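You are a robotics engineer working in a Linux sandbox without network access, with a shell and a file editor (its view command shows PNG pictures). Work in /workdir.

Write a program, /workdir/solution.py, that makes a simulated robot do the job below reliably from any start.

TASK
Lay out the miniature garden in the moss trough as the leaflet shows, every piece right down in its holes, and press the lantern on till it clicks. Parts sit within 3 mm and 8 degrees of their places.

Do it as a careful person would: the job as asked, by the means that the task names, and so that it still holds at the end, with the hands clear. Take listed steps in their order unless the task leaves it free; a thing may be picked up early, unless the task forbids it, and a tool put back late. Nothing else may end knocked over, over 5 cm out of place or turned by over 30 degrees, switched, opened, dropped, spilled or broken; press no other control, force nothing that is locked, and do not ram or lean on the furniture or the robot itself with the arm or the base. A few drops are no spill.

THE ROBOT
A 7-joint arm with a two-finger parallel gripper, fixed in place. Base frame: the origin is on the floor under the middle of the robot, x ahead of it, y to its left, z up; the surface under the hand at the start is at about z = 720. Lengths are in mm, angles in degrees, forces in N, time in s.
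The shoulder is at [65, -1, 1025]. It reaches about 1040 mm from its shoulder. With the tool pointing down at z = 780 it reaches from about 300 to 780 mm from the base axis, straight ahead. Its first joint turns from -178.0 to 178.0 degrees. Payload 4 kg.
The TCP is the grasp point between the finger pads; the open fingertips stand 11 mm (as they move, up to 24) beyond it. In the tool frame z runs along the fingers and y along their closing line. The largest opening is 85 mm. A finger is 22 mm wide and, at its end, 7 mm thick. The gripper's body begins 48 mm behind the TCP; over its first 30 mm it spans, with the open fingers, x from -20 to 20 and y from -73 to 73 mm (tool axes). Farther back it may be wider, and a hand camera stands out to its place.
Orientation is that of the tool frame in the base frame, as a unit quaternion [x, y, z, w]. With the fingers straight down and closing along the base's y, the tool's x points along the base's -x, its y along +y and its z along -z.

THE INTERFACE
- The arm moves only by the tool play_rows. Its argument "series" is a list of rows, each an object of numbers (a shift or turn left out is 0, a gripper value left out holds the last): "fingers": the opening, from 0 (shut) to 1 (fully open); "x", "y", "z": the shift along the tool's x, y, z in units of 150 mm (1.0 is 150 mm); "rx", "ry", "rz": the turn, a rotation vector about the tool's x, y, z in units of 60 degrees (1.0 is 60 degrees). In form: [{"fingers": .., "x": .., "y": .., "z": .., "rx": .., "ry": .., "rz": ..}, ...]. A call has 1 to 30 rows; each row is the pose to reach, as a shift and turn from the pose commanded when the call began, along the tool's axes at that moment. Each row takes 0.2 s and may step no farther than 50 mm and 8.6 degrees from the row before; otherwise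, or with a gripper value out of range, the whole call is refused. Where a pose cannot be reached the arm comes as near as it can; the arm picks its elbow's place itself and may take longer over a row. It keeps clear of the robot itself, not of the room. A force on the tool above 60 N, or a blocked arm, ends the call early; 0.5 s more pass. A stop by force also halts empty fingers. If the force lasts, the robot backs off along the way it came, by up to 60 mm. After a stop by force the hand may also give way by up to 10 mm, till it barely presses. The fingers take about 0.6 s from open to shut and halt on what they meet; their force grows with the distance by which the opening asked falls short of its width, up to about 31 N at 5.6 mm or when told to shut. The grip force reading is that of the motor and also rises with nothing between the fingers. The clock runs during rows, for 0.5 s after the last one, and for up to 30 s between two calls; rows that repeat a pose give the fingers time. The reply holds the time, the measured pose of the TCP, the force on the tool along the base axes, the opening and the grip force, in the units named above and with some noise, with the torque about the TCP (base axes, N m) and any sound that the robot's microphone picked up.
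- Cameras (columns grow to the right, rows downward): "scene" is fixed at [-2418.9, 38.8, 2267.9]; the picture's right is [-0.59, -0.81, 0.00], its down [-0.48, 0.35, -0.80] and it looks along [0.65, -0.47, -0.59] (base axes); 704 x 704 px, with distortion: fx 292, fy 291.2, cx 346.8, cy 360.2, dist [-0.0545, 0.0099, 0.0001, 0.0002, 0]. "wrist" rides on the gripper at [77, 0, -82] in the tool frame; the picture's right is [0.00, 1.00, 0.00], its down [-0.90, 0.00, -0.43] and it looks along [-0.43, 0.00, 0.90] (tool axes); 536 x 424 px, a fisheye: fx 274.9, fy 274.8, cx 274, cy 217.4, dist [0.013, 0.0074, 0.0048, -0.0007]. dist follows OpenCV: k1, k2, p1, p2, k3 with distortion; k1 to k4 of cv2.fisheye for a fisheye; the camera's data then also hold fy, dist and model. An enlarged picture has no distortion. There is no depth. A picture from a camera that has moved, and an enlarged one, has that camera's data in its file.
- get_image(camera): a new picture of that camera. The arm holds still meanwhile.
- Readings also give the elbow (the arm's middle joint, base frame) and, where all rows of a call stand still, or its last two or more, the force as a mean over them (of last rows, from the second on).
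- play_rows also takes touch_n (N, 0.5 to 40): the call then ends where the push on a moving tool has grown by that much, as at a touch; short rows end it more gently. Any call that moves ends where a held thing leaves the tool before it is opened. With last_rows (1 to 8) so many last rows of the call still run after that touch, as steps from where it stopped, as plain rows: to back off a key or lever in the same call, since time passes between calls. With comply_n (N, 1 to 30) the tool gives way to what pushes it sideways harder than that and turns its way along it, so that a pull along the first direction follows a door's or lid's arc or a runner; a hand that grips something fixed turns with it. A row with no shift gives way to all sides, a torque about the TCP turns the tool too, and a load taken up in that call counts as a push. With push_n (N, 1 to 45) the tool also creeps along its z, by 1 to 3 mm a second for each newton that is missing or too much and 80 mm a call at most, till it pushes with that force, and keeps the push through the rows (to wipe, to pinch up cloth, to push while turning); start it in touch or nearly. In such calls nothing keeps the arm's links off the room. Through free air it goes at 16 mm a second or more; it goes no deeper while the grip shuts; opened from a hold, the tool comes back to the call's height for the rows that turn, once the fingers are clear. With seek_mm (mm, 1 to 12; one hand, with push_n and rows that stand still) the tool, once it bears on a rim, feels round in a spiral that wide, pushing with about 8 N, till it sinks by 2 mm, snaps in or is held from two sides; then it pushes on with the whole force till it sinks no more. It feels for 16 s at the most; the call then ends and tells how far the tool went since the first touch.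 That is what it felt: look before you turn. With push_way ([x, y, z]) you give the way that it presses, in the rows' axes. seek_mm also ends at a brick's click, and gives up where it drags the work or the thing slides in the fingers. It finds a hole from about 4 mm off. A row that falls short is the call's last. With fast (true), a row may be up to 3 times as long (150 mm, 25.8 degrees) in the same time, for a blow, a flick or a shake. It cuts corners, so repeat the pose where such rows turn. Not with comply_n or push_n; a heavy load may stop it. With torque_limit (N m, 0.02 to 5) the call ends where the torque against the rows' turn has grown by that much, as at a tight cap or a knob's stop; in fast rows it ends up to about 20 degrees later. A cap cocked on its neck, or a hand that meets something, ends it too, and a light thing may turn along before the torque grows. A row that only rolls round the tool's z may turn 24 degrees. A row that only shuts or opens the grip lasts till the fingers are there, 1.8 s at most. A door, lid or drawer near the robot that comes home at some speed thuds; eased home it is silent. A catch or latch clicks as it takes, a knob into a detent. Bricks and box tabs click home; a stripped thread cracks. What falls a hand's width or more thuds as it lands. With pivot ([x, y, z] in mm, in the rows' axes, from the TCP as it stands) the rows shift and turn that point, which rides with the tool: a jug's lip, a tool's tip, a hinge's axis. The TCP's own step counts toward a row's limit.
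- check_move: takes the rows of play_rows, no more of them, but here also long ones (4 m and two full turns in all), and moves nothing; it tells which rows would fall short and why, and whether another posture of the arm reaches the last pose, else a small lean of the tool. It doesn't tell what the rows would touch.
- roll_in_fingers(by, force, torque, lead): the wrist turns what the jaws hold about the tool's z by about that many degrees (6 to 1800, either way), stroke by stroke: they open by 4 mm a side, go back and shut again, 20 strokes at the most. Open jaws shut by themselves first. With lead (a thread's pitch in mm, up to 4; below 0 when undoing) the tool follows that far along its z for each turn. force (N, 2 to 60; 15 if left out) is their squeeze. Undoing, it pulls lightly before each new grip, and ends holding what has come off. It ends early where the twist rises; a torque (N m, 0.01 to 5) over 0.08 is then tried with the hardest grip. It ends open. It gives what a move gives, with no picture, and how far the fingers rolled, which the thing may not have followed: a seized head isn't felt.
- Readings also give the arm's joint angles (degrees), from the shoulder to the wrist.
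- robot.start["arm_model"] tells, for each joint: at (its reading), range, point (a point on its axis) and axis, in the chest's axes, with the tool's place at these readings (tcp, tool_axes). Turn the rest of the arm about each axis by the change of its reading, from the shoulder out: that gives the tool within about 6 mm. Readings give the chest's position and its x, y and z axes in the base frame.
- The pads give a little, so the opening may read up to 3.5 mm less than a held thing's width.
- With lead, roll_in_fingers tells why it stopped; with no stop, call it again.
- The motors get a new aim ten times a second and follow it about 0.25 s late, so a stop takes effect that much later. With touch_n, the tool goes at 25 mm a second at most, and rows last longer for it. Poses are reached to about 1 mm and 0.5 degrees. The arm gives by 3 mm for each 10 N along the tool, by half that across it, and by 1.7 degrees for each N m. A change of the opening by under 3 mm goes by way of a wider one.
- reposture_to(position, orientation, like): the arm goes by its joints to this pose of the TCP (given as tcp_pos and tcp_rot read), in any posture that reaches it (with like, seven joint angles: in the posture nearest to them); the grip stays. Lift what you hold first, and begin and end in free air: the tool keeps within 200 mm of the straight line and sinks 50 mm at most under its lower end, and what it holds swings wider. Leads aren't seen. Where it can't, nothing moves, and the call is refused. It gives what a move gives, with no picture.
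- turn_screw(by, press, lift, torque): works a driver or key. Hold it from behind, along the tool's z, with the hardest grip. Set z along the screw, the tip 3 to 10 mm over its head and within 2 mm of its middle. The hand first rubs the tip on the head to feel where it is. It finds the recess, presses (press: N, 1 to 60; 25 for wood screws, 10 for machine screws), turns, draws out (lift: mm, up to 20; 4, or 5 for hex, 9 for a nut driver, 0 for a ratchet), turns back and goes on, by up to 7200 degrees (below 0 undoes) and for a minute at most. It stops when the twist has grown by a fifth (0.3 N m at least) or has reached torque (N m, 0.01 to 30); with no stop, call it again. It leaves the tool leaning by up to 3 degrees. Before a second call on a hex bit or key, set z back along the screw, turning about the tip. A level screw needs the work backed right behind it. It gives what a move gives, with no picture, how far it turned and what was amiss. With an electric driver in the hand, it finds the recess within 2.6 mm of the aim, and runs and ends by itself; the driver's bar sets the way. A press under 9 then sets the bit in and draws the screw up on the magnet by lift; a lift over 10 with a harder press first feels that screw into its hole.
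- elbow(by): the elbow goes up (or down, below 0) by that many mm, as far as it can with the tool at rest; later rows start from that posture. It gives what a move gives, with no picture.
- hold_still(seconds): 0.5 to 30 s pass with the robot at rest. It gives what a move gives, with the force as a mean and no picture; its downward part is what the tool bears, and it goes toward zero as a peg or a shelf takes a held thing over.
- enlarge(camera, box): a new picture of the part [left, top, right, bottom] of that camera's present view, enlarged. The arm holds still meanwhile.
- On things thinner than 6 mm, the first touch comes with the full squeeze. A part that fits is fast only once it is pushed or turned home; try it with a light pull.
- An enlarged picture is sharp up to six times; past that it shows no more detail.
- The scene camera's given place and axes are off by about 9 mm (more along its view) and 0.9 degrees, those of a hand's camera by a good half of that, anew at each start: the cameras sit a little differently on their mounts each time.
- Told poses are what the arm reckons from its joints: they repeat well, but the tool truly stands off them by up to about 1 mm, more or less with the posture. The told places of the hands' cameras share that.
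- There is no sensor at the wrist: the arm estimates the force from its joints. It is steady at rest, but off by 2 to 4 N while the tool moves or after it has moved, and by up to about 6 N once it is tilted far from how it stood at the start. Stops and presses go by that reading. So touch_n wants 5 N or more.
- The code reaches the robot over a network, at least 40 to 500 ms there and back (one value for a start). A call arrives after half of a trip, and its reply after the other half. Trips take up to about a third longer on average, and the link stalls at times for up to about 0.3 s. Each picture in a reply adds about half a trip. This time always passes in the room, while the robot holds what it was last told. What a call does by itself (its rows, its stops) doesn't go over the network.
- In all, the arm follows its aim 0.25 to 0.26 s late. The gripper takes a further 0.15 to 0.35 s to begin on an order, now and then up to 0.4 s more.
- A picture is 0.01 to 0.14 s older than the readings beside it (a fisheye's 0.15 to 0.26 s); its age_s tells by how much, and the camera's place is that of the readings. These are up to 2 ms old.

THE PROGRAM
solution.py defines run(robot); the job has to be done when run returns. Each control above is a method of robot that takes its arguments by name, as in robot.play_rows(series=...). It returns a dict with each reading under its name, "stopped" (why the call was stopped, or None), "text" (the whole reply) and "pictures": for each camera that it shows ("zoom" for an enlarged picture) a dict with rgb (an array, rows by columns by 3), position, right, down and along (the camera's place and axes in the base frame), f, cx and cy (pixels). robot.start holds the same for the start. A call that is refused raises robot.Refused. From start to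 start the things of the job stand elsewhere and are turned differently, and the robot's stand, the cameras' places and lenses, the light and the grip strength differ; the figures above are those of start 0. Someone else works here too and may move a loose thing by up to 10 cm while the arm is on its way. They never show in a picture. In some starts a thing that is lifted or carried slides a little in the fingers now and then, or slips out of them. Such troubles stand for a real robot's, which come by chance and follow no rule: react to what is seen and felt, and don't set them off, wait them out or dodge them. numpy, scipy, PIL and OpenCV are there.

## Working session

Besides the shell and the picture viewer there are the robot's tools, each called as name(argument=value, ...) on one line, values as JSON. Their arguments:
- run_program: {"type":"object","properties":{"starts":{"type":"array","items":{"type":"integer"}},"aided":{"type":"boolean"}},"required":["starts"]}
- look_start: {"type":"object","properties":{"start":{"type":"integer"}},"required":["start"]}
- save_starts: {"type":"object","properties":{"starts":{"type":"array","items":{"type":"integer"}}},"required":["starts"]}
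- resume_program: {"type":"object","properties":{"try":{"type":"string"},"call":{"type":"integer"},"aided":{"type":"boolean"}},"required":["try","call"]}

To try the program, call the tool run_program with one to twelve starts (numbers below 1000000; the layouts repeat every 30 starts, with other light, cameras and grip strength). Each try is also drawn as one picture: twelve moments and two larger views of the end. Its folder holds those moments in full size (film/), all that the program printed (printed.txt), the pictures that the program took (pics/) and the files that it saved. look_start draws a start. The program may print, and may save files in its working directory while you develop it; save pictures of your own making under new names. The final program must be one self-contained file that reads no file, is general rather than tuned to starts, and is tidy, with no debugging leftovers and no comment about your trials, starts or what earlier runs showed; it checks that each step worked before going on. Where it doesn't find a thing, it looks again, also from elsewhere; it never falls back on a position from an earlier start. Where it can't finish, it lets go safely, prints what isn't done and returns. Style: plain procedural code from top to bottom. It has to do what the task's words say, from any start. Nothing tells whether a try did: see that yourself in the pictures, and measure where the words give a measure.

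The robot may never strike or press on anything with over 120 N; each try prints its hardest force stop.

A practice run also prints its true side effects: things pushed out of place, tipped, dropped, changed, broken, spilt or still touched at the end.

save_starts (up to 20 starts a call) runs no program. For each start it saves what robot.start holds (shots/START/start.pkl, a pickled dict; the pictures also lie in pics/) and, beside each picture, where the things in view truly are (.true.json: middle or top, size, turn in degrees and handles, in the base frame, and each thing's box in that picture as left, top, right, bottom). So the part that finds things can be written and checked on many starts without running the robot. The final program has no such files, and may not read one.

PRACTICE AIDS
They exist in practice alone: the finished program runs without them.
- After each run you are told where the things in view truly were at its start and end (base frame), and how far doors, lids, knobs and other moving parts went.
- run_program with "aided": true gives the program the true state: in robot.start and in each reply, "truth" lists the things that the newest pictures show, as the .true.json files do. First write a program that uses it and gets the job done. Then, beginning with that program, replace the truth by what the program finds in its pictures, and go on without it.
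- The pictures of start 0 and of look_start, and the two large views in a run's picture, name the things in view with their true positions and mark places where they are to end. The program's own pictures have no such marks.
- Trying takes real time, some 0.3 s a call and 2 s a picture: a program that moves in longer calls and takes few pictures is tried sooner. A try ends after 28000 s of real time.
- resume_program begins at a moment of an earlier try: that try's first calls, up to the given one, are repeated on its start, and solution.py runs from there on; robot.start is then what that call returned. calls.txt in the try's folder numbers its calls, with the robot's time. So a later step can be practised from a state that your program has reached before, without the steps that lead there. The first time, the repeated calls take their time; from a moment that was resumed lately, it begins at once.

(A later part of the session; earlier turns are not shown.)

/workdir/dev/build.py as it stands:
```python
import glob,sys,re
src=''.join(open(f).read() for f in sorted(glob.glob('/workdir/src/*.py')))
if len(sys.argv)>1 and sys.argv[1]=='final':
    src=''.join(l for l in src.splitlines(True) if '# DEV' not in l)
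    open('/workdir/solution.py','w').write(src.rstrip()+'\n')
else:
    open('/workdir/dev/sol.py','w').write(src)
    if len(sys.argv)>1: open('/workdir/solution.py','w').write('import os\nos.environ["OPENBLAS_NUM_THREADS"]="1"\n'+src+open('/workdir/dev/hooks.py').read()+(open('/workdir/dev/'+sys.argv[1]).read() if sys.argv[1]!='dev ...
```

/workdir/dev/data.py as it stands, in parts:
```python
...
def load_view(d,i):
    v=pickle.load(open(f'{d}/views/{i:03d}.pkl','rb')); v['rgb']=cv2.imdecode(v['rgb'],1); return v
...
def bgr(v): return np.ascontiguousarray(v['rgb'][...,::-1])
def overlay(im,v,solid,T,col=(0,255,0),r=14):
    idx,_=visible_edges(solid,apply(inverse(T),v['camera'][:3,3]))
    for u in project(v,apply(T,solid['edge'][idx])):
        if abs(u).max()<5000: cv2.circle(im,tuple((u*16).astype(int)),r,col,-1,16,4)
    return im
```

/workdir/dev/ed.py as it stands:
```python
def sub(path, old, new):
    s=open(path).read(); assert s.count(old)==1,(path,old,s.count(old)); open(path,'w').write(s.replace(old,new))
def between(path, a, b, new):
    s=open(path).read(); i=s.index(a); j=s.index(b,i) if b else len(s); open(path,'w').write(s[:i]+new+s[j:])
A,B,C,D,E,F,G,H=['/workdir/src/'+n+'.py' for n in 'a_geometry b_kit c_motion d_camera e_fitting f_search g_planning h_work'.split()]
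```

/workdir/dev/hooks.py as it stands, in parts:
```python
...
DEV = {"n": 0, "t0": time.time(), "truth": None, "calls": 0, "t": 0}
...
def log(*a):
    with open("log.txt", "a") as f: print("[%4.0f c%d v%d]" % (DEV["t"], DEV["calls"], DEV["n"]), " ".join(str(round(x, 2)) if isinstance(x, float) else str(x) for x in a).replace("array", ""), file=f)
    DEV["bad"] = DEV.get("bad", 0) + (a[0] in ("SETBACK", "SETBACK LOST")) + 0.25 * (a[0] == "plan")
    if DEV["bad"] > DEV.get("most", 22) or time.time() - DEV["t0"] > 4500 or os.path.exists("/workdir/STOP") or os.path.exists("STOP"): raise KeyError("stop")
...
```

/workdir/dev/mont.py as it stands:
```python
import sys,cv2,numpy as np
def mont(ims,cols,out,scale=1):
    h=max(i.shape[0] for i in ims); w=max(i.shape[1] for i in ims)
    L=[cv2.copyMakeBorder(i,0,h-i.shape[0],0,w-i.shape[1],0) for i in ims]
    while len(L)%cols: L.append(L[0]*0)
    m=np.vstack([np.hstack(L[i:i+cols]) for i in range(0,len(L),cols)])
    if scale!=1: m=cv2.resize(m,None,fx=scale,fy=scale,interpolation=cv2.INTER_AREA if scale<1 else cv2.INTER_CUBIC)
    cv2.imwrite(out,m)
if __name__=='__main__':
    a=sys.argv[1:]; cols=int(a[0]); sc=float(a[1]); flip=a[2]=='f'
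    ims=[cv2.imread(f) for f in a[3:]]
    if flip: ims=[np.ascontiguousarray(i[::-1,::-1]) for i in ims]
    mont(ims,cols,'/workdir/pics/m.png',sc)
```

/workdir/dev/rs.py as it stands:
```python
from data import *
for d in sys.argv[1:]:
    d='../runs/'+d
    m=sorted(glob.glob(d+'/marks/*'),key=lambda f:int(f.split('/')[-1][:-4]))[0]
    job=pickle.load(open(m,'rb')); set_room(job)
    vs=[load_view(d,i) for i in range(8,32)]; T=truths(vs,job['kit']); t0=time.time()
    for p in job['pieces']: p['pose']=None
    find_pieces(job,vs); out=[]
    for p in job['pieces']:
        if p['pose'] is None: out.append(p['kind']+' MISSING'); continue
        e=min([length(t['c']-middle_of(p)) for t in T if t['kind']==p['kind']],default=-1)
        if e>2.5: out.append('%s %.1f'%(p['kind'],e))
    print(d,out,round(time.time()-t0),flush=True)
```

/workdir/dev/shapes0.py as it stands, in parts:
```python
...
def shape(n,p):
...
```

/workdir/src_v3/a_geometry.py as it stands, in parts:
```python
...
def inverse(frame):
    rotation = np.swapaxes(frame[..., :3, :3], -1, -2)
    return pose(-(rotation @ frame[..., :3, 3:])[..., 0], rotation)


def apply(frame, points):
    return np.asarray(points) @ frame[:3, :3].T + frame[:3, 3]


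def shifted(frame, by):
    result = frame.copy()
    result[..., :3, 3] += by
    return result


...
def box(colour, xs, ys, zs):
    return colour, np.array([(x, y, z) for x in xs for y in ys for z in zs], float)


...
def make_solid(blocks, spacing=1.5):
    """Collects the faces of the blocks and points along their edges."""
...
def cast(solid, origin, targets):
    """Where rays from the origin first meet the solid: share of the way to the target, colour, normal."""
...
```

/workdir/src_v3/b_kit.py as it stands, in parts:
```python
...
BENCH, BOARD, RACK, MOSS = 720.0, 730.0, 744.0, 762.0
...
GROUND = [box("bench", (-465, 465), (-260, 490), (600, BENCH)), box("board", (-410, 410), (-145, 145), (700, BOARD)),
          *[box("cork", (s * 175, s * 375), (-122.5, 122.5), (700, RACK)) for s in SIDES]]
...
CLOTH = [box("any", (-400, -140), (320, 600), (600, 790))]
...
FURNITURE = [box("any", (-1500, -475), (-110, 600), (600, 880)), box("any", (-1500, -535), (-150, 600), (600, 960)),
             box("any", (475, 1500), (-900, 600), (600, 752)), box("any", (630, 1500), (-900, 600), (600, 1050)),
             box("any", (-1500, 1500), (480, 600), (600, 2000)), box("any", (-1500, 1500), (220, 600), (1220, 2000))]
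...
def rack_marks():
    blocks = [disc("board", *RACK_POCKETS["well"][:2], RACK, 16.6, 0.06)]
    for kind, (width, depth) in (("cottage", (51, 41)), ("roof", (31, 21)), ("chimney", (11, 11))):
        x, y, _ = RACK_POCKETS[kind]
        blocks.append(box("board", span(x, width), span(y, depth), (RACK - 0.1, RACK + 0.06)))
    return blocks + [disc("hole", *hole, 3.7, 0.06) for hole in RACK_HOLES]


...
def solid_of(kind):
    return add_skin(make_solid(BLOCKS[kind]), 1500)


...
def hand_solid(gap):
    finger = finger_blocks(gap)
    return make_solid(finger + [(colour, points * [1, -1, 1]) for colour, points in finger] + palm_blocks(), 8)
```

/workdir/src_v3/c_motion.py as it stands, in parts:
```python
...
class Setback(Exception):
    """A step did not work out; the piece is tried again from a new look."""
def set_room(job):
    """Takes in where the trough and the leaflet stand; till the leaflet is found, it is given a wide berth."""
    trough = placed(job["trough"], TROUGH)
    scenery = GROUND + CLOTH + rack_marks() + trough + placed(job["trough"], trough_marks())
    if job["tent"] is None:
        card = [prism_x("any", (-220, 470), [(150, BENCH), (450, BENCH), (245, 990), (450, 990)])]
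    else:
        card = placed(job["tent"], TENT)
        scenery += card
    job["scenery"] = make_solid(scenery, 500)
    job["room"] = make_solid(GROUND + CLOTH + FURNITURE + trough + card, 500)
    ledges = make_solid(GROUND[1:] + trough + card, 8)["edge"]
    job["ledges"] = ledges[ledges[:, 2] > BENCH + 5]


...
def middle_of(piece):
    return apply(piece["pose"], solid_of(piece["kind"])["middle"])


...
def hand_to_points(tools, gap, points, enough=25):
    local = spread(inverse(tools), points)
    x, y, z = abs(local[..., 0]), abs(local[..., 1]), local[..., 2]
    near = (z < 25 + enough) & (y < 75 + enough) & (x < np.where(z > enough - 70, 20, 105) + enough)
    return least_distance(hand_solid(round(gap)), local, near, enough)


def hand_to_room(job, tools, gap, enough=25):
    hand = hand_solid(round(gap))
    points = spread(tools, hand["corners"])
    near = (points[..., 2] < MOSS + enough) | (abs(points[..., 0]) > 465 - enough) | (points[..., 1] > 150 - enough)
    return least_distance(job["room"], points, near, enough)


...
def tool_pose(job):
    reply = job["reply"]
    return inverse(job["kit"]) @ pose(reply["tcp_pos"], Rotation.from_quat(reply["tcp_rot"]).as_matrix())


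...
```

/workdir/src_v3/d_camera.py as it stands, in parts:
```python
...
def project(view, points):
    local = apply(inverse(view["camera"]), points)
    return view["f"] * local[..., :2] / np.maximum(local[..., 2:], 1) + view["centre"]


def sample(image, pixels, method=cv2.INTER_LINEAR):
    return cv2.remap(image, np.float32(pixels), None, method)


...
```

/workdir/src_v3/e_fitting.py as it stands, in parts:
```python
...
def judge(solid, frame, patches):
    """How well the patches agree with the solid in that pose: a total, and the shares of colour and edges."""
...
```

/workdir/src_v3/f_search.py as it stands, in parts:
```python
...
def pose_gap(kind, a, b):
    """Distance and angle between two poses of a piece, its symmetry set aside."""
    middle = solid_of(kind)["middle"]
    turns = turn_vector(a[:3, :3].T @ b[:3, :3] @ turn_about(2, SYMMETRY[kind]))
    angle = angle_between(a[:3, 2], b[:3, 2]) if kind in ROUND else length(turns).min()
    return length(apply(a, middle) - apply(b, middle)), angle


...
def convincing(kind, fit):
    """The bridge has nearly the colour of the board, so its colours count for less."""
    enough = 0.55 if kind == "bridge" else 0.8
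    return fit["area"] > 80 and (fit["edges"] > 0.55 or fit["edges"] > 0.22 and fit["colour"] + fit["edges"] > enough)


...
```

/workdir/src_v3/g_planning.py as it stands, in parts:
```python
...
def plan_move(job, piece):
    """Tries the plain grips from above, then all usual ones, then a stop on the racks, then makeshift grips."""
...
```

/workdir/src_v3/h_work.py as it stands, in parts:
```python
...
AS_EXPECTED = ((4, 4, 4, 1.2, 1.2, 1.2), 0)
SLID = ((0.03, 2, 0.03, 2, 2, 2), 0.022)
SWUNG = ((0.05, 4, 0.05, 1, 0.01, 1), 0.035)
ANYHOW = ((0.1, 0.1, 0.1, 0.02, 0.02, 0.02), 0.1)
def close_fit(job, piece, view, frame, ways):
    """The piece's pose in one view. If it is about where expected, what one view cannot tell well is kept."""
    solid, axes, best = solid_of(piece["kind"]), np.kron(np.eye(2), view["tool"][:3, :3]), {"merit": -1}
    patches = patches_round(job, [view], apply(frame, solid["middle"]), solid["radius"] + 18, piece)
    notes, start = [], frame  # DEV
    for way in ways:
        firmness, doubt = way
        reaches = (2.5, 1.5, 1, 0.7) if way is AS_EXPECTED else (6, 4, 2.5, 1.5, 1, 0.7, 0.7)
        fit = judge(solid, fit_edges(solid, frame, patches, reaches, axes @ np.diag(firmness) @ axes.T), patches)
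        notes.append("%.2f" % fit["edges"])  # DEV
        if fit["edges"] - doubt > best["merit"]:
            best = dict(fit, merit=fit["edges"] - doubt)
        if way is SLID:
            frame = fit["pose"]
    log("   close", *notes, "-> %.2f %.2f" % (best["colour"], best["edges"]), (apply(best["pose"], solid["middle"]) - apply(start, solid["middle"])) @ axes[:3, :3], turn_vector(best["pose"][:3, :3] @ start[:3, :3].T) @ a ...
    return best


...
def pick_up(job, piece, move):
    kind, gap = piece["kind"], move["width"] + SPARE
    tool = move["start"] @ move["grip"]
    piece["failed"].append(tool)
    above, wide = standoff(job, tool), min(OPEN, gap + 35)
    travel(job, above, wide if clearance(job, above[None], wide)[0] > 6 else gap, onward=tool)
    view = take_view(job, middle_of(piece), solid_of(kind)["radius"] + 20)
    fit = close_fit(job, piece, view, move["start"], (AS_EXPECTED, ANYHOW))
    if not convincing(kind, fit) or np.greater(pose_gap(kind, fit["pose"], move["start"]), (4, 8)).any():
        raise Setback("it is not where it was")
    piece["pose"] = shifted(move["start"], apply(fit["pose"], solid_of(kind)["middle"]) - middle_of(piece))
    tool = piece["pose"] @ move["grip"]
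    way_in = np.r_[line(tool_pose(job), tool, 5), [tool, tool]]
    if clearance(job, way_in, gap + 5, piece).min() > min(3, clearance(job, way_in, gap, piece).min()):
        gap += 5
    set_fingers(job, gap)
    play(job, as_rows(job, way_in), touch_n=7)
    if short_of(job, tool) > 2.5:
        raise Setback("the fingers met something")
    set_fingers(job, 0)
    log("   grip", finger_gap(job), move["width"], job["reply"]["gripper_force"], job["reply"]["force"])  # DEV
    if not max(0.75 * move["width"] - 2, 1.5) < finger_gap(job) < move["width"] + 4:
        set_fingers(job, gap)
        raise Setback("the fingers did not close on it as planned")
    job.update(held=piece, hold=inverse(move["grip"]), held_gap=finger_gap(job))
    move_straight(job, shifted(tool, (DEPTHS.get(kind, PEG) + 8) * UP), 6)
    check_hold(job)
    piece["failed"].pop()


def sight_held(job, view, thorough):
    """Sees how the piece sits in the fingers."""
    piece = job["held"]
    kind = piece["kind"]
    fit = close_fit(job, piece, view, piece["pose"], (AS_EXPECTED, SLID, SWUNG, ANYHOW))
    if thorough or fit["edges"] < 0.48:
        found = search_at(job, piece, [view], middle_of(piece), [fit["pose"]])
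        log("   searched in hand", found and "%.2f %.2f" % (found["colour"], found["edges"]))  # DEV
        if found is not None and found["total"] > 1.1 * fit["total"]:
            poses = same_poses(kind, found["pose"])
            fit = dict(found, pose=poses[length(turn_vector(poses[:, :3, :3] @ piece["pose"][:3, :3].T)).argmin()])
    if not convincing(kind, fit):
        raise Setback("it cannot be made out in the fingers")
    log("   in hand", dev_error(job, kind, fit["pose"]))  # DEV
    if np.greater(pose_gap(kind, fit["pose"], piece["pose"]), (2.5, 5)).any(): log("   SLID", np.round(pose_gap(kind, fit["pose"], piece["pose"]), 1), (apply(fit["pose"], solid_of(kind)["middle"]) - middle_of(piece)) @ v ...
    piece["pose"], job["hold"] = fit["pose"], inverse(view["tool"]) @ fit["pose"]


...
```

```bash
cd /workdir/dev; cat > v1.py <<'E'
from data import *
import re
d='../runs/016_start30'
job=pickle.load(open(sorted(glob.glob(d+'/marks/*'))[0],'rb'))
for l in open(d+'/replies.txt'):
    if l.split()[0] in ('261','277','297','258','274','294'):
        g=lambda k:eval(re.search(k+r': (\[.*?\])',l)[1]); job['reply']={'tcp_pos':g('tcp_pos'),'tcp_rot':g('tcp_rot')}
        T=tool_pose(job); P=apply(T,hand_solid(64)['corners']); 
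        print(l.split()[0],T[:3,3],T[:3,0],T[:3,2],'lowest beyond',[P[P[:,0]>x][P[P[:,0]>x][:,2].argmin()].round() for x in (465,500,550,600)],g('joint angles'),g('force'))
ims=[bgr(load_view(d,i)) for i in (68,69,70,71,8,9)]
mont(ims,3,'/tmp/a.png',.7)
E
python3 v1.py
```

```text
258 [458.07 -41.58 799.72] [ 0.66 -0.56 -0.51] [-0.39  0.33 -0.86] lowest beyond [array([479., -17., 779.]), array([504., -28., 807.]), array([ 555., -106.,  820.]), array([ 616., -113.,  916.])] [-12.3, 78.5, 1.1, 19.1, -29.9, 91.9, -71.2] [-1.0, 0.6, 1.3]
261 [443.85 -28.09 769.72] [ 0.66 -0.56 -0.5 ] [-0.39  0.32 -0.86] lowest beyond [array([469.,   2., 748.]), array([501.,   2., 785.]), array([ 559., -107.,  806.]), array([602., -98., 887.])] [-10.7, 79.3, 0.9, 22.8, -29.8, 87.4, -70.3] [-2.7, 2.9, 0.7]
274 [458.64 -41.72 799.32] [-0.66  0.56  0.51] [-0.38  0.33 -0.86] lowest beyond [array([480., -18., 778.]), array([505., -29., 807.]), array([ 557., -100.,  878.]), array([ 619., -206., 1094.])] [-14.1, 79.0, -11.4, 19.0, -18.0, 90.7, 106.7] [-1.0, -0.8, -0.3]
277 [444.55 -28.65 770.52] [-0.66  0.55  0.5 ] [-0.38  0.33 -0.86] lowest beyond [array([466.,  -4., 750.]), array([502.,   1., 787.]), array([ 603., -194., 1066.]), array([ 603., -194., 1066.])] [-13.2, 78.8, -11.8, 25.0, -17.9, 84.4, 108.0] [-0.6, 3.1, -0.6]
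294 [458.85 -41.65 799.22] [ 0.66 -0.56 -0.5 ] [-0.38  0.33 -0.87] lowest beyond [array([480., -18., 778.]), array([505., -28., 807.]), array([ 556., -106.,  820.]), array([ 616., -114.,  917.])] [-8.0, 78.2, 28.5, 21.3, -55.7, 94.5, -67.0] [-0.8, -1.0, -0.6]
297 [448.59 -32.82 779.12] [ 0.67 -0.55 -0.5 ] [-0.37  0.33 -0.87] lowest beyond [array([470.,  -8., 758.]), array([502., -17., 793.]), array([ 563., -112.,  816.]), array([ 605., -105.,  898.])] [-6.2, 78.0, 27.8, 25.8, -55.5, 90.9, -64.4] [-1.5, 2.9, 1.2]
```

View /tmp/a.png

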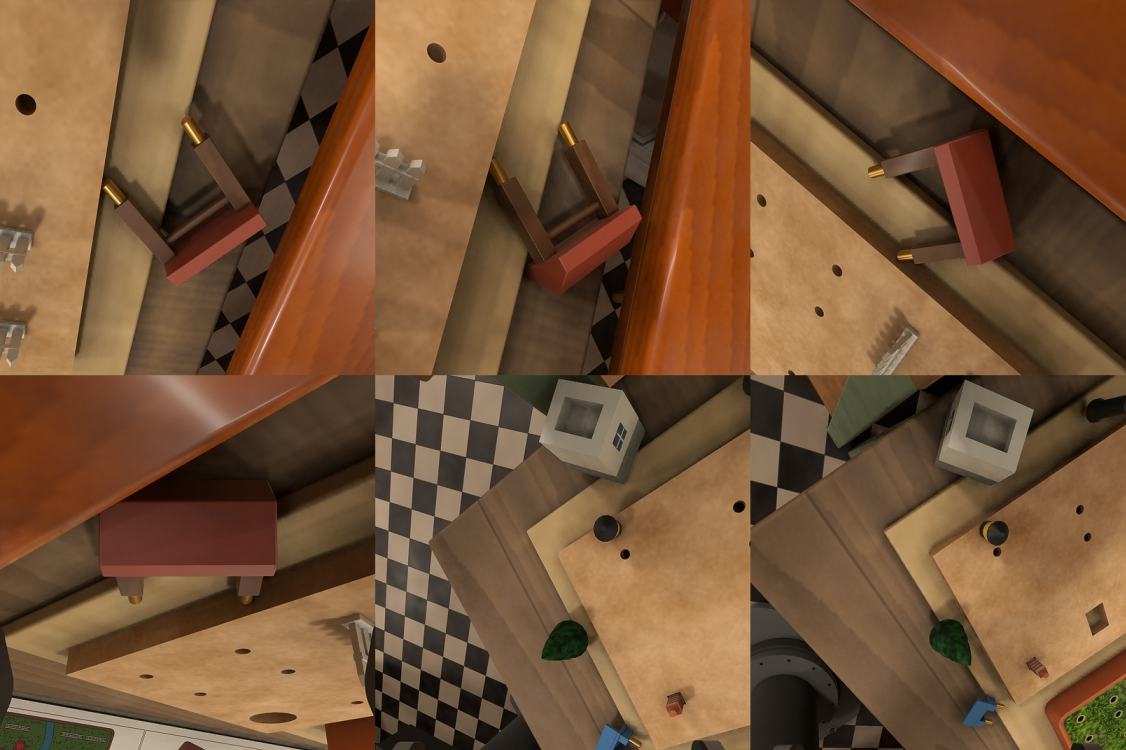

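```bash
cd /workdir/dev; cat > tb.py <<'E'
from data import *
# space carving of the neighbouring furniture in the x-z plane
def carve(dirs,xs,zs,y,test):
    G=np.stack(np.broadcast_arrays(xs[None],float(y),zs[:,None]),-1); yes=np.zeros(G.shape[:2]); n=yes.copy()
    for v in dirs:
        px=project(v,G); ok=((px>2)&(px<np.array(v['rgb'].shape[1::-1])-3)).all(2)&(apply(inverse(v['camera']),G)[...,2]>30)
        if not ok.any(): continue
        t=inverse(v['tool']); ok&=(cast(hand_solid(round(v['gap'])),apply(t,v['camera'][:3,3]),apply(t,G.reshape(-1,3)))[0]>1).reshape(ok.shape)
        r,g,b=np.moveaxis(np.float32(sample(v['rgb'],px)),2,0); yes+=ok&test(r,g,b); n+=ok
    return yes/(n+1e-6),n
V=[]
for d in sys.argv[1:]:
    for i in range(8,130):
        v=pickle.load(open(f'../runs/{d}/views/{i:03d}.pkl','rb'))
        if v['camera'][0,3]>150: v['rgb']=cv2.imdecode(v['rgb'],1); V.append(v)
xs=np.arange(456,500,2.); zs=np.arange(790,725,-4.)
for y in (-20,):
    f,n=carve(V,xs,zs,y,lambda r,g,b:(r>1.55*g))
    print('    ',' '.join('%3d'%x for x in xs))
    for z,row in zip(zs,f): print(int(z),' '.join('%3d'%(x*99) for x in row))
for y in (-200,-100,0,100,200):
    f,n=carve(V,xs,zs,y,lambda r,g,b:(r>1.55*g)); m=f>.9; print(y,xs[m.any(0)].min(initial=999),n.mean().round())
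E
python3 tb.py 016_start30 015_start10 016_start47 016_start49 016_start42
```

```text
     456 458 460 462 464 466 468 470 472 474 476 478 480 482 484 486 488 490 492 494 496 498
790  52  50  50  48  58  69  68  70  76  67  73  80  79  78  81  77  80  87  87  93  98  98
786  57  59  59  57  50  61  65  71  68  62  76  76  79  73  82  81  77  83  79  89  89  87
782  67  62  62  49  46  52  57  65  68  68  70  73  79  78  74  79  81  78  81  83  85  89
778  68  67  72  57  54  57  52  58  69  72  74  79  76  76  77  80  80  79  81  80  86  86
774  65  68  70  70  70  59  59  57  69  72  69  77  77  76  82  77  80  80  86  85  87  86
770  66  66  71  65  72  62  67  70  64  69  74  77  74  77  79  75  83  86  86  86  85  83
766  49  61  71  73  73  67  70  75  82  80  69  77  72  74  74  85  84  84  84  86  86  84
762  51  56  59  69  76  76  67  72  82  85  90  77  77  80  85  85  82  81  84  84  84  83
758  51  49  54  66  66  69  74  73  77  82  90  90  88  93  96  85  85  84  82  84  84  83
754  50  49  51  54  54  64  69  74  81  90  98  98  98  82  98  98  96  85  84  84  84  81
750  55  50  51  49  44  54  64  69  79  93  98  93  98  96  85  93  98  98  96  87  84  84
746  58  58  56  54  42  44  51  69  74  91  93  96  93  96  96  96  90  96  98  98  96  93
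742  67  58  56  53  55  48  51  64  71  93  96  98  96  96  98  98  96  96  93  98  98  98
738  65  61  53  44  40  53  65  65  67  86  98  98  98  96  98  96  98  96  93  96  93  98
734  57  54  50  48  37  41  65  58  65  66  86  98  98  93  98  98  98  98  96  96  93  98
730  46  41  54  57  50  54  61  54  54  58  70  89  96  91  98  98  96  98  98  96  96  98
726  46  37  46  52  54  63  57  59  59  56  62  74  79  96  98  98  98  98  98  98  96  96
-200 476.0 13.0
-100 474.0 26.0
0 474.0 37.0
100 472.0 28.0
200 466.0 16.0
```

```bash
cd /workdir/dev; cat > v1.py <<'E'
from data import *
import re
d='../runs/016_start30'
job=pickle.load(open(sorted(glob.glob(d+'/marks/*'))[0],'rb'))
for l in open(d+'/replies.txt'):
    if l.split()[0] in ('261','277','297'):
        g=lambda k:eval(re.search(k+r': (\[.*?\])',l)[1]); job['reply']={'tcp_pos':g('tcp_pos'),'tcp_rot':g('tcp_rot')}
        T=tool_pose(job); ys=np.arange(-200,200,1.)
        print([ (x,z,round(float(hand_to_points(T[None],64,np.c_[ys*0+x,ys,ys*0+z])[0]),1)) for x,z in ((475,752),(474,756),(474,760),(470,760),(470,765))], hand_to_room(job,T[None],64))
E
python3 v1.py
```

```text
[(475, 752, 2.8), (474, 756, 0.8), (474, 760, -0.9), (470, 760, -3.0), (470, 765, -3.3)] [3.42]
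[(475, 752, 2.6), (474, 756, 0.7), (474, 760, -0.8), (470, 760, -3.0), (470, 765, -3.3)] [4.58]
[(475, 752, 4.7), (474, 756, 2.0), (474, 760, -0.5), (470, 760, -1.0), (470, 765, -3.6)] [6.39]
```

```bash
cd /workdir/dev; python3 - <<'E'
from ed import *
sub(B,'box("any", (475, 1500), (-900, 600), (600, 752))','box("any", (472, 1500), (-900, 600), (600, 762))')
sub(C,'''    ledges = make_solid(GROUND[1:] + trough + card, 8)["edge"]
    job["ledges"] = ledges[ledges[:, 2] > BENCH + 5]
''','''    ledges = make_solid(GROUND + FURNITURE + trough + card, 8)["edge"]
    job["ledges"] = ledges[((ledges > (-600, -400, BENCH + 5)) & (ledges < (600, 460, 1000))).all(1)]
''')
sub(H,'''    fit = close_fit(job, piece, view, piece["pose"], (AS_EXPECTED, SLID, SWUNG, ANYHOW))
''','''    fit = close_fit(job, piece, view, piece["pose"], (AS_EXPECTED, SLID, SWUNG, ANYHOW))
    if fit is None:
        return
''')
sub(H,'''    """Sees how the piece sits in the fingers."""''','''    """Sees how the piece sits in the fingers, unless it is hidden."""''')
sub(H,'''    """The piece's pose in one view. If it is about where expected, what one view cannot tell well is kept."""''','''    """The piece's pose in one view, keeping what one view cannot tell well; None if it would be hidden there."""''')
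sub(H,'''    notes, start = [], frame  # DEV
''','''    if judge(solid, frame, patches)["area"] < 120:
        log("   HIDDEN")  # DEV
        return None
    notes, start = [], frame  # DEV
''')
between(H,'''    if not convincing(kind, fit) or np.greater(pose_gap(kind, fit["pose"], move["start"])''','''    tool = piece["pose"] @ move["grip"]''','''    piece["pose"] = move["start"]
    if fit is not None:
        if not convincing(kind, fit) or np.greater(pose_gap(kind, fit["pose"], move["start"]), (4, 8)).any():
            raise Setback("it is not where it was")
        piece["pose"] = shifted(move["start"], apply(fit["pose"], solid_of(kind)["middle"]) - middle_of(piece))
''')
E
python3 build.py; sed -i 's/SETBACK|/SETBACK|HIDDEN|/; s/SLID|//' S; cat > v1.py <<'E'
from data import *
ims=[]
S=make_solid(FURNITURE[:2],6)
for d in ('016_start30','016_start42','016_start49','015_start28','016_start39'):
  for i in range(8,150):
    v=pickle.load(open(f'../runs/{d}/views/{i:03d}.pkl','rb')); v['rgb']=cv2.imdecode(v['rgb'],1)
    P=np.array([(-475,y,z) for y in (-110,-50,0,50,100) for z in (800,880)]); px=project(v,P)
    n=((px>0)&(px<np.array(v['rgb'].shape[1::-1]))).all(1).sum()
    if n>=2: ims.append((n,d,i,overlay(bgr(v),v,S,np.eye(4),r=30)))
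ims.sort(key=lambda a:-a[0]); print([a[:3] for a in ims[:8]])
mont([a[3] for a in ims[:8]],4,'/tmp/a.png',.55)
E
python3 v1.py
```

```text
[(np.int64(10), '016_start39', 104), (np.int64(10), '016_start39', 105), (np.int64(5), '016_start42', 96), (np.int64(4), '016_start30', 29), (np.int64(4), '016_start30', 33), (np.int64(4), '016_start42', 92), (np.int64(4), '016_start39', 76), (np.int64(3), '016_start30', 32)]
```

View /tmp/a.png

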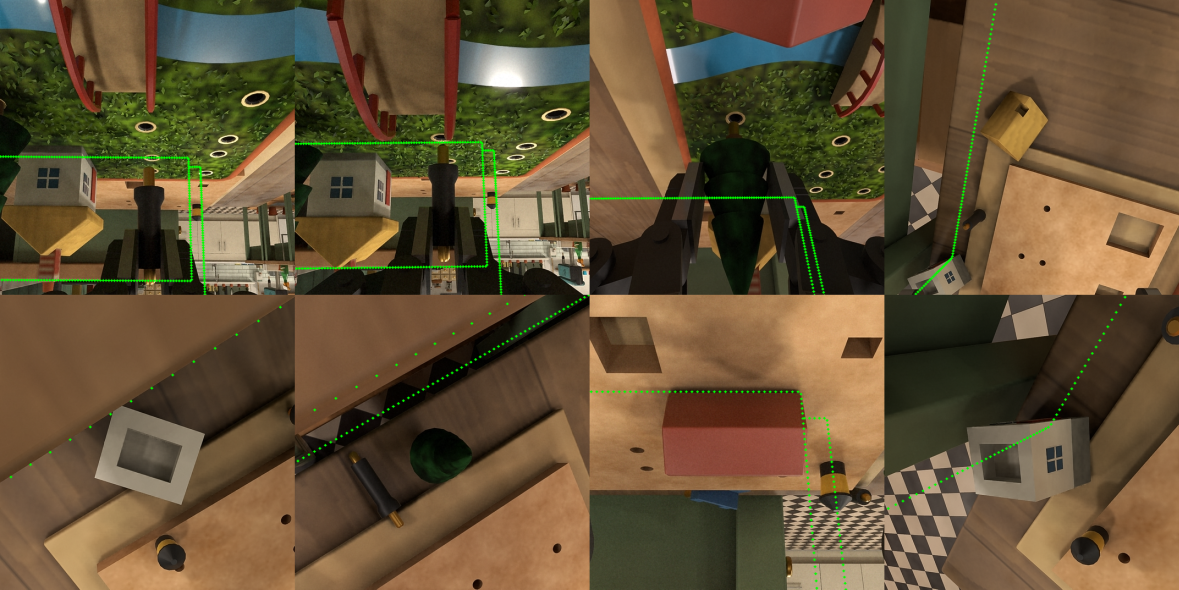

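```bash
cd /workdir/dev; python3 - <<'E'
from ed import *
between(B,'CLOTH = ','TENT = ','''# The counter to the left of the bench, the table to its right and the cloth at its back.
NEIGHBOURS = [box("any", (-1500, -472), (-110, 600), (600, 882)), box("any", (472, 1500), (-900, 600), (600, 762)),
              box("any", (-400, -140), (320, 600), (600, 790))]
# More room to keep out of: what stands on the counter and the table, the wall and its shelf.
KEEP_OUT = [box("any", (-1500, -535), (-150, 600), (600, 960)), box("any", (630, 1500), (-900, 600), (600, 1050)),
            box("any", (-1500, 1500), (480, 600), (600, 2000)), box("any", (-1500, 1500), (220, 600), (1220, 2000))]
''')
sub(C,'GROUND + CLOTH + rack_marks()','GROUND + NEIGHBOURS + rack_marks()')
sub(C,'GROUND + CLOTH + FURNITURE +','GROUND + NEIGHBOURS + KEEP_OUT +')
sub(C,'GROUND + FURNITURE +','GROUND + NEIGHBOURS +')
E
python3 build.py dev; python3 rs.py $(cd ../runs; ls -d 015_*) & python3 rs.py $(cd ../runs; ls -d 016_*); wait;  (timeout 480 python3 mc.py 0 200 > /tmp/mc_a.txt &  timeout 480 python3 mc.py 200 400 > /tmp/mc_b.txt; wait); cat /tmp/mc_[ab].txt | wc -l; grep FAIL /tmp/mc_[ab].txt
```

```text
../runs/015_start10 [] 10
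../runs/016_start30 [] 14
../runs/015_start24 [] 11
../runs/016_start31 [] 12
../runs/015_start28 [] 10
../runs/016_start37 [] 10
../runs/015_start29 ['toadstool 4.1', 'toadstool 3.4'] 12
../runs/016_start39 [] 10
../runs/015_start5 ['cottage 3.5'] 9
../runs/016_start42 [] 12
../runs/015_start6 ['toadstool 2.9'] 13
../runs/016_start47 ['fence 2.5'] 12
../runs/016_start49 [] 13
349
/tmp/mc_a.txt:132 11 5.2s FAIL chimney tilt 90 [-150.  -30.  735.] r 454
/tmp/mc_a.txt:139 5 6.0s FAIL fir tilt 105 [-381.  179.  734.] r 955
```

```bash
cd /workdir/dev; cat > v2.py <<'E'
from data import *
for seed in (132,139,6,277):
    s,job,p=pickle.load(open(f'mc/{seed}.pkl','rb')); set_room(job); out=[]
    for k in range(5):
        try: m=plan_move(job,p); out.append(round(m['cost']))
        except Setback: out.append(None)
    print(seed,p['kind'],p['pose'][:3,2],out)
E
python3 v2.py
```

```text
132 chimney [-0.17 -0.99  0.  ] [None, None, None, None, None]
139 fir [ 0.96 -0.15 -0.25] [None, None, None, None, None]
6 lantern [ 0.11 -0.99  0.1 ] [22, 24, 26, 35, 25]
277 post [ 0.24 -0.97 -0.06] [30, 25, 31, 32, 32]
```

run_program(starts=[50,52,53,55,56,57], aided=true)

```text
start 50: the program ran to its end; ended at 1244 s after 734 calls; force stops 0; side effects: none; picture: runs/017_start50/film.png
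truly, at the start (base frame, mm): model cottage middle [662.0, 340.0, 757.0], turned -90.0 degrees; stone well middle [619.0, -300.0, 741.0], turned -121.0 degrees; well canopy middle [726.0, -171.0, 744.0], turned 139.0 degrees; arched bridge middle [393.0, -51.0, 738.0], turned -155.0 degrees; model fir tree middle [614.0, 547.0, 763.0], turned -131.0 degrees; garden seat middle [741.0, 462.0, 730.0], turned 90.0 degrees; model lamp post middle [461.0, 520.0, 760.0], turned 62.0 degrees; picket fence middle [542.0, -195.0, 752.0], turned -90.0 degrees; picket fence middle [487.0, -195.0, 752.0], turned -90.0 degrees; picket fence middle [487.0, -97.0, 752.0], turned -90.0 degrees; spotted toadstool middle [427.0, -190.0, 742.0], turned -157.0 degrees; thatched roof middle [405.0, 374.0, 740.0], turned 73.0 degrees; brick chimney middle [492.0, 340.0, 751.0], turned -90.0 degrees; post lantern middle [556.0, 470.0, 758.0], turned 73.0 degrees; moss trough middle [577.0, 125.0, 746.0], turned -90.0 degrees; miniature garden board middle [577.0, 125.0, 732.0], turned -90.0 degrees
truly, at the end (base frame, mm): model cottage middle [624.0, 215.0, 775.0], turned -90.0 degrees; stone well middle [627.0, 37.0, 764.0], turned 61.0 degrees; well canopy middle [627.0, 37.0, 785.0], turned -91.0 degrees; arched bridge middle [570.0, 101.0, 768.0], turned 90.0 degrees; model fir tree middle [633.0, 142.0, 793.0], turned -133.0 degrees; garden seat middle [558.0, 223.0, 769.0], turned -90.0 degrees; model lamp post middle [562.0, 165.0, 780.0], turned 48.0 degrees; picket fence middle [511.0, 158.0, 770.0], turned 89.0 degrees; picket fence middle [511.0, 221.0, 770.0], turned -90.0 degrees; picket fence middle [511.0, 31.0, 770.0], turned 89.0 degrees; spotted toadstool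 middle [549.0, 51.0, 772.0], turned 119.0 degrees; spotted toadstool middle [569.0, 13.0, 772.0], turned -132.0 degrees; thatched roof middle [624.0, 215.0, 813.0], turned -91.0 degrees; brick chimney middle [623.0, 202.0, 833.0], turned -91.0 degrees; post lantern middle [562.0, 165.0, 816.0], turned 28.0 degrees; moss trough middle [577.0, 125.0, 746.0], turned -90.0 degrees
truly, parts that move: saucers drawer slides from 0 (shut) to 270 (open) mm: 0 at the start, 0 to 0 on the way, 0 at the end
All pieces are in place.
The lantern clicked.

start 52: the program ran to its end; ended at 1409 s after 773 calls; force stops 0; side effects: none; picture: runs/017_start52/film.png
truly, at the start (base frame, mm): model cottage middle [351.0, 352.0, 747.0], turned -179.0 degrees; stone well middle [358.0, 74.0, 736.0], turned -113.0 degrees; well canopy middle [688.0, -215.0, 737.0], turned 8.0 degrees; arched bridge middle [365.0, -87.0, 733.0], turned -114.0 degrees; model fir tree middle [691.0, 384.0, 763.0], turned -42.0 degrees; garden seat middle [444.0, 522.0, 738.0], turned -80.0 degrees; model lamp post middle [482.0, 560.0, 750.0], turned 33.0 degrees; picket fence middle [492.0, -195.0, 752.0], turned -90.0 degrees; picket fence middle [437.0, -195.0, 752.0], turned -90.0 degrees; picket fence middle [437.0, -97.0, 752.0], turned -90.0 degrees; spotted toadstool middle [432.0, -273.0, 752.0], turned -117.0 degrees; spotted toadstool middle [385.0, 7.0, 752.0], turned -113.0 degrees; thatched roof middle [527.0, 340.0, 755.0], turned -90.0 degrees; brick chimney middle [442.0, 340.0, 751.0], turned -90.0 degrees; post lantern middle [417.0, 400.0, 758.0], turned -48.0 degrees; moss trough middle [527.0, 125.0, 746.0], turned -90.0 degrees
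truly, at the end (base frame, mm): model cottage middle [574.0, 215.0, 775.0], turned -90.0 degrees; stone well middle [577.0, 36.0, 764.0], turned 141.0 degrees; well canopy middle [577.0, 37.0, 785.0], turned -90.0 degrees; arched bridge middle [519.0, 101.0, 768.0], turned -90.0 degrees; model fir tree middle [583.0, 142.0, 793.0], turned 67.0 degrees; garden seat middle [507.0, 223.0, 769.0], turned -90.0 degrees; model lamp post middle [511.0, 165.0, 780.0], turned -1.0 degrees; picket fence middle [461.0, 221.0, 770.0], turned -90.0 degrees; picket fence middle [461.0, 158.0, 770.0], turned -90.0 degrees; picket fence middle [461.0, 30.0, 770.0], turned -90.0 degrees; spotted toadstool middle [499.0, 51.0, 772.0], turned 63.0 degrees; spotted toadstool middle [518.0, 13.0, 772.0], turned -106.0 degrees; thatched roof middle [574.0, 215.0, 813.0], turned -91.0 degrees; brick chimney middle [573.0, 202.0, 833.0], turned -90.0 degrees; post lantern middle [511.0, 165.0, 816.0], turned -47.0 degrees; moss trough middle [527.0, 125.0, 746.0], turned -90.0 degrees
truly, parts that move: dial turns from 0 (shut) to 355 (open) degrees: 0 at the start, 0 to 0 on the way, 0 at the end; saucers drawer slides from 0 (shut) to 270 (open) mm: 0 at the start, 0 to 0 on the way, 0 at the end
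seat: the fingers did not close on it as planned
All pieces are in place.
The lantern clicked.

start 53: the program ran to its end; ended at 1217 s after 759 calls; force stops 0; side effects: none; picture: runs/017_start53/film.png
truly, at the start (base frame, mm): model cottage middle [912.0, -221.0, 752.0], turned -178.0 degrees; well canopy middle [412.0, -637.0, 767.0], turned -37.0 degrees; arched bridge middle [243.0, -593.0, 733.0], turned 122.0 degrees; model fir tree middle [762.0, 47.0, 773.0], turned 47.0 degrees; garden seat middle [630.0, -14.0, 728.0], turned 110.0 degrees; model lamp post middle [618.0, -136.0, 760.0], turned -2.0 degrees; picket fence middle [316.0, -521.0, 752.0], turned -135.0 degrees; picket fence middle [277.0, -482.0, 752.0], turned -135.0 degrees; picket fence middle [346.0, -413.0, 752.0], turned -135.0 degrees; spotted toadstool middle [254.0, -283.0, 729.0], turned -128.0 degrees; spotted toadstool middle [270.0, -397.0, 742.0], turned -52.0 degrees; thatched roof middle [486.0, -151.0, 739.0], turned -136.0 degrees; post lantern middle [785.0, -50.0, 758.0], turned 83.0 degrees
truly, at the end (base frame, mm): model cottage middle [663.0, -289.0, 775.0], turned -136.0 degrees; stone well middle [540.0, -417.0, 764.0], turned -35.0 degrees; well canopy middle [540.0, -418.0, 785.0], turned -135.0 degrees; arched bridge middle [544.0, -331.0, 768.0], turned 45.0 degrees; model fir tree middle [619.0, -346.0, 793.0], turned 22.0 degrees; garden seat middle [622.0, -236.0, 769.0], turned -136.0 degrees; model lamp post middle [583.0, -280.0, 780.0], turned -174.0 degrees; picket fence middle [588.0, -205.0, 770.0], turned -136.0 degrees; picket fence middle [544.0, -249.0, 770.0], turned -135.0 degrees; picket fence middle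 [454.0, -340.0, 770.0], turned -135.0 degrees; spotted toadstool middle [494.0, -352.0, 772.0], turned 175.0 degrees; spotted toadstool middle [482.0, -393.0, 772.0], turned -23.0 degrees; thatched roof middle [664.0, -289.0, 813.0], turned -136.0 degrees; brick chimney middle [654.0, -299.0, 833.0], turned -136.0 degrees; post lantern middle [583.0, -280.0, 816.0], turned -90.0 degrees; moss trough middle [567.0, -320.0, 746.0], turned -135.0 degrees
cottage: it is not where it was
cottage: it is not where it was
All pieces are in place.
The lantern clicked.

start 55: the program ran to its end; ended at 1517 s after 788 calls; force stops 0; side effects: none; picture: runs/017_start55/film.png
truly, at the start (base frame, mm): model cottage middle [782.0, -335.0, 753.0], turned 177.0 degrees; stone well middle [153.0, -480.0, 736.0], turned -129.0 degrees; well canopy middle [217.0, -827.0, 742.0], turned -60.0 degrees; arched bridge middle [75.0, -699.0, 739.0], turned -6.0 degrees; model fir tree middle [581.0, -79.0, 763.0], turned -151.0 degrees; garden seat middle [753.0, -228.0, 738.0], turned -88.0 degrees; model lamp post middle [673.0, -119.0, 750.0], turned 53.0 degrees; picket fence middle [175.0, -663.0, 752.0], turned -135.0 degrees; picket fence middle [136.0, -624.0, 752.0], turned -135.0 degrees; picket fence middle [205.0, -554.0, 752.0], turned -135.0 degrees; spotted toadstool middle [151.0, -534.0, 752.0], turned 48.0 degrees; spotted toadstool middle [289.0, -829.0, 733.0], turned -130.0 degrees; thatched roof middle [501.0, -135.0, 739.0], turned -134.0 degrees; brick chimney middle [518.0, -249.0, 751.0], turned -135.0 degrees; post lantern middle [594.0, -181.0, 758.0], turned 147.0 degrees; moss trough middle [426.0, -461.0, 746.0], turned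 -135.0 degrees
truly, at the end (base frame, mm): model cottage middle [522.0, -430.0, 775.0], turned -135.0 degrees; stone well middle [399.0, -558.0, 764.0], turned 94.0 degrees; well canopy middle [399.0, -559.0, 785.0], turned 45.0 degrees; arched bridge middle [403.0, -473.0, 768.0], turned 45.0 degrees; model fir tree middle [478.0, -488.0, 793.0], turned 153.0 degrees; garden seat middle [481.0, -378.0, 769.0], turned -135.0 degrees; model lamp post middle [443.0, -422.0, 780.0], turned 52.0 degrees; picket fence middle [447.0, -346.0, 770.0], turned 45.0 degrees; picket fence middle [403.0, -391.0, 770.0], turned 45.0 degrees; picket fence middle [313.0, -481.0, 770.0], turned -135.0 degrees; spotted toadstool middle [340.0, -534.0, 772.0], turned 45.0 degrees; spotted toadstool middle [354.0, -494.0, 772.0], turned 177.0 degrees; thatched roof middle [522.0, -431.0, 813.0], turned -135.0 degrees; brick chimney middle [513.0, -440.0, 833.0], turned -135.0 degrees; post lantern middle [443.0, -422.0, 816.0], turned 154.0 degrees; moss trough middle [426.0, -461.0, 746.0], turned -135.0 degrees
truly, parts that move: kitchen scale tare button slides from 0 (shut) to 2 (open) mm: -0 at the start, -0 to -0 on the way, -0 at the end
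lantern: it is not where it was
All pieces are in place.
The lantern clicked.

start 56: the program ran to its end; ended at 1332 s after 783 calls; force stops 0; side effects: none; picture: runs/017_start56/film.png
truly, at the start (base frame, mm): model cottage middle [339.0, 788.0, 753.0], turned 165.0 degrees; stone well middle [797.0, 344.0, 736.0], turned -49.0 degrees; well canopy middle [822.0, 201.0, 739.0], turned -30.0 degrees; arched bridge middle [717.0, 119.0, 748.0], turned -138.0 degrees; model fir tree middle [158.0, 696.0, 773.0], turned -64.0 degrees; garden seat middle [145.0, 497.0, 728.0], turned -97.0 degrees; model lamp post middle [198.0, 457.0, 750.0], turned -128.0 degrees; picket fence middle [663.0, 175.0, 752.0], turned -45.0 degrees; picket fence middle [624.0, 136.0, 752.0], turned -45.0 degrees; picket fence middle [554.0, 205.0, 752.0], turned -45.0 degrees; spotted toadstool middle [515.0, 245.0, 752.0], turned 139.0 degrees; spotted toadstool middle [586.0, 80.0, 742.0], turned -26.0 degrees; thatched roof middle [292.0, 362.0, 740.0], turned 84.0 degrees; brick chimney middle [249.0, 518.0, 751.0], turned -45.0 degrees; post lantern middle [291.0, 565.0, 758.0], turned 140.0 degrees; moss trough middle [461.0, 426.0, 746.0], turned -45.0 degrees
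truly, at the end (base frame, mm): model cottage middle [430.0, 523.0, 775.0], turned -45.0 degrees; stone well middle [559.0, 399.0, 764.0], turned 101.0 degrees; well canopy middle [559.0, 399.0, 785.0], turned 135.0 degrees; arched bridge middle [473.0, 403.0, 768.0], turned 135.0 degrees; model fir tree middle [488.0, 479.0, 793.0], turned -65.0 degrees; garden seat middle [378.0, 481.0, 769.0], turned -45.0 degrees; model lamp post middle [422.0, 443.0, 780.0], turned -136.0 degrees; picket fence middle [347.0, 447.0, 770.0], turned 135.0 degrees; picket fence middle [391.0, 403.0, 770.0], turned -45.0 degrees; picket fence middle [481.0, 313.0, 770.0], turned -45.0 degrees; spotted toadstool middle [493.0, 354.0, 772.0], turned 166.0 degrees; spotted toadstool middle [534.0, 341.0, 772.0], turned 2.0 degrees; thatched roof middle [430.0, 523.0, 813.0], turned -45.0 degrees; brick chimney middle [439.0, 514.0, 833.0], turned 136.0 degrees; post lantern middle [422.0, 443.0, 816.0], turned 156.0 degrees; moss trough middle [461.0, 426.0, 746.0], turned -45.0 degrees
cottage: it is not where it was
All pieces are in place.
The lantern clicked.

start 57: the program ran to its end; ended at 1361 s after 699 calls; force stops 0; side effects: none; picture: runs/017_start57/film.png
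truly, at the start (base frame, mm): model cottage middle [612.0, 340.0, 757.0], turned -90.0 degrees; stone well middle [617.0, -90.0, 746.0], turned -90.0 degrees; well canopy middle [685.0, -188.0, 755.0], turned 96.0 degrees; arched bridge middle [636.0, -277.0, 743.0], turned 78.0 degrees; model fir tree middle [716.0, 264.0, 763.0], turned 175.0 degrees; garden seat middle [472.0, 575.0, 728.0], turned 9.0 degrees; model lamp post middle [626.0, 524.0, 760.0], turned 2.0 degrees; picket fence middle [492.0, -195.0, 752.0], turned -90.0 degrees; picket fence middle [437.0, -195.0, 752.0], turned -90.0 degrees; picket fence middle [437.0, -97.0, 752.0], turned -90.0 degrees; spotted toadstool middle [358.0, -135.0, 742.0], turned -8.0 degrees; spotted toadstool middle [370.0, -80.0, 742.0], turned 55.0 degrees; thatched roof middle [366.0, 143.0, 740.0], turned 0.0 degrees; brick chimney middle [442.0, 340.0, 751.0], turned -90.0 degrees; post lantern middle [474.0, 353.0, 758.0], turned 164.0 degrees; moss trough middle [527.0, 125.0, 746.0], turned -90.0 degrees
truly, at the end (base frame, mm): model cottage middle [574.0, 215.0, 775.0], turned -90.0 degrees; stone well middle [577.0, 37.0, 764.0], turned 97.0 degrees; well canopy middle [577.0, 37.0, 785.0], turned 90.0 degrees; arched bridge middle [519.0, 101.0, 768.0], turned -90.0 degrees; model fir tree middle [584.0, 143.0, 793.0], turned 82.0 degrees; garden seat middle [507.0, 223.0, 769.0], turned -90.0 degrees; model lamp post middle [511.0, 165.0, 780.0], turned 40.0 degrees; picket fence middle [461.0, 31.0, 770.0], turned -90.0 degrees; picket fence middle [461.0, 221.0, 770.0], turned -90.0 degrees; picket fence middle [461.0, 159.0, 770.0], turned -90.0 degrees; spotted toadstool middle [499.0,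 51.0, 772.0], turned -76.0 degrees; spotted toadstool middle [519.0, 13.0, 772.0], turned 98.0 degrees; thatched roof middle [574.0, 214.0, 813.0], turned -90.0 degrees; brick chimney middle [574.0, 202.0, 833.0], turned -179.0 degrees; post lantern middle [511.0, 165.0, 816.0], turned 132.0 degrees; moss trough middle [527.0, 125.0, 746.0], turned -90.0 degrees
All pieces are in place.
The lantern clicked.
```

```bash
cd /workdir; dev/S 017; for s in 52 53 55 56; do echo "-- $s"; grep -v "CHECK\|elbow\|  now\|spot\|untangle" runs/017_start$s/log.txt | grep -B4 -A2 SETBACK | grep -v "PLACED\|tent\|calib" | sed 's/[(),]//g; s/  */ /g' | cut -c1-150; done
```

```text
== 017_start50 16 plans; [1244 c734 v186] END real 1119 cpu 69 rss 559
[ 997 c591 v150] seek [ 1.7 -0.8 2.3] [0.2 -0.1 2.0] it sank and bears again or is held from two sid
[1196 c703 v177] FINAL well False 0.64 0.83 [-0. -0.2 2.6] 0.57
[1211 c713 v180] GARDEN MOVED [-1. 1.9 -0. ] 0.0
== 017_start52 19 plans; [1408 c773 v191] END real 1198 cpu 88 rss 520
[1032 c569 v144] SETBACK seat the fingers did not close on it as planned
== 017_start53 19 plans; [1216 c759 v192] END real 1045 cpu 74 rss 557
[ 148 c110 v35] SETBACK cottage it is not where it was
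[ 168 c122 v39] SETBACK cottage it is not where it was
[ 449 c294 v79] seek [-3. 0.8 0.2] [-1.2 0.8 1.2] it sank and bears again or is held from two sides
== 017_start55 19 plans; [1517 c788 v197] END real 1223 cpu 86 rss 532
[ 441 c239 v64] seek [-4.4 2.1 -0.8] [-1.0 1.3 -0.1] it sank and bears again or is held from two sid
[ 844 c438 v112] SETBACK lantern it is not where it was
[1238 c642 v161] HIDDEN
== 017_start56 19 plans; [1332 c783 v197] END real 1154 cpu 80 rss 531
[ 208 c135 v40] SETBACK cottage it is not where it was
[ 642 c380 v98] untangle True True [21.4 36.0 -20.6 110.5 -77.2 -6.5 89.9] [[ 27. 60. -0. 32. -16. 9
== 017_start57 16 plans; [1361 c699 v177] END real 1114 cpu 67 rss 507
-- 52
[1008 c561 v143] inspect seat True 0.81 0.78 at [-397. -84. 737.] tilt 84 err [ 0.2 -1.2 0.8] true tilt 84
[1008 c561 v143] plan seat tilt 84 total 25.7 pick 0.1 own 7.1 leave 0.1 stop 18.4 w 26 lean 7 -> 7 [-285. -61. 749.] tilt 83 short 0 MAKESHIFT inf
[1024 c565 v144] close 0.80 0.80 -> 0.84 0.80 [-0.4 0.3 -0.1] [ 0.2 -0. -0.1]
[1030 c568 v144] grip 17.3 26.0 42.5 [0.0 0.4 4.9]
[1032 c569 v144] SETBACK seat the fingers did not close on it as planned
[1050 c580 v147] inspect seat True 0.79 0.72 at [-397. -80. 737.] tilt 84 err [-0.3 -0.3 0.6] true tilt 84
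[1050 c580 v147] plan seat tilt 84 total 25.4 pick 1.0 own 6.0 leave 0.8 stop 17.6 w 27 lean 17 -> 17 [-257. -27. 749.] tilt 83 short 0 MAKESHIFT inf
-- 53
[ 140 c106 v34] inspect cottage True 0.87 0.63 at [-315. 172. 752.] tilt 10 err [-0.7 -0.7 0.8] true tilt 10
[ 140 c106 v34] plan cottage tilt 10 total 2.7 pick 1.1 own 0.0 leave 1.6 stop 0.0 w 41 lean 38 -> 45 final short 0
[ 148 c110 v35] close 0.06 0.08 -> -0.97 0.06 [ 0.1 -0. 0. ] [0.1 0. 0. ]
[ 148 c110 v35] SETBACK cottage it is not where it was
[ 157 c119 v38] inspect cottage True 0.80 0.50 at [-248. 190. 752.] tilt 86 err [3.4 3.1 5.2] true tilt 0
[ 157 c119 v38] plan cottage tilt 86 total 22.2 pick 2.0 own 3.6 leave 1.0 stop 15.6 w 75 lean 29 -> 31 [-266. -61. 765.] tilt 90 short 0 MAKESHIFT in
[ 168 c122 v39] close 0.25 0.38 -> 0.60 0.38 [-2.8 2.6 2.6] [-3.8 -0.2 -2.1]
[ 168 c122 v39] SETBACK cottage it is not where it was
[ 182 c134 v43] inspect cottage True 0.87 0.63 at [-252. 187. 747.] tilt 0 err [-0.6 -0.1 0.7] true tilt 0
[ 182 c134 v43] plan cottage tilt 0 total 1.5 pick 0.9 own 0.0 leave 0.7 stop 0.0 w 41 lean 30 -> 30 final short 0
-- 55
[ 835 c434 v111] inspect lantern True 0.67 0.75 at [-317. -78. 759.] tilt 0 err [ 0.6 0.8 -0.2] true tilt 0
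[ 835 c434 v111] plan lantern tilt 0 total 0.1 pick 0.0 own 0.0 leave 0.1 stop 0.0 w 19 lean 0 -> 0 final short 0
[ 844 c438 v112] close 0.04 0.07 -> -0.98 0.04 [0. 0. 0.] [ 0. 0. -0.]
[ 844 c438 v112] SETBACK lantern it is not where it was
[ 861 c448 v115] inspect lantern False None None
[ 891 c467 v121] inspect lantern True 0.66 0.77 at [-345. -23. 758.] tilt 0 err [ 0.1 0.7 -0.3] true tilt 0
-- 56
[ 180 c119 v36] lower [0.4 0.5 1.5] [0.4 3.3 3.0] False False
[ 199 c131 v39] inspect cottage True 0.91 0.67 at [-285. -79. 771.] tilt 0 err [ 0.2 1.3 -0.6] true tilt 0
[ 199 c131 v39] plan cottage tilt 0 total 0.1 pick 0.0 own 0.0 leave 0.0 stop 0.0 w 41 lean 0 -> 0 final short 0
[ 208 c135 v40] close 0.08 0.09 -> -0.98 0.08 [-0.1 0. -0. ] [-0.1 0. 0.1]
[ 208 c135 v40] SETBACK cottage it is not where it was
[ 222 c144 v43] inspect cottage False 0.65 0.27 at [-257. -11. 779.] tilt 91 err [13.2 -1.8 7. ] true tilt 0
[ 246 c163 v49] inspect cottage True 0.82 0.66 at [-269. -8. 772.] tilt 0 err [ 0.9 1.3 -0.4] true tilt 0
```

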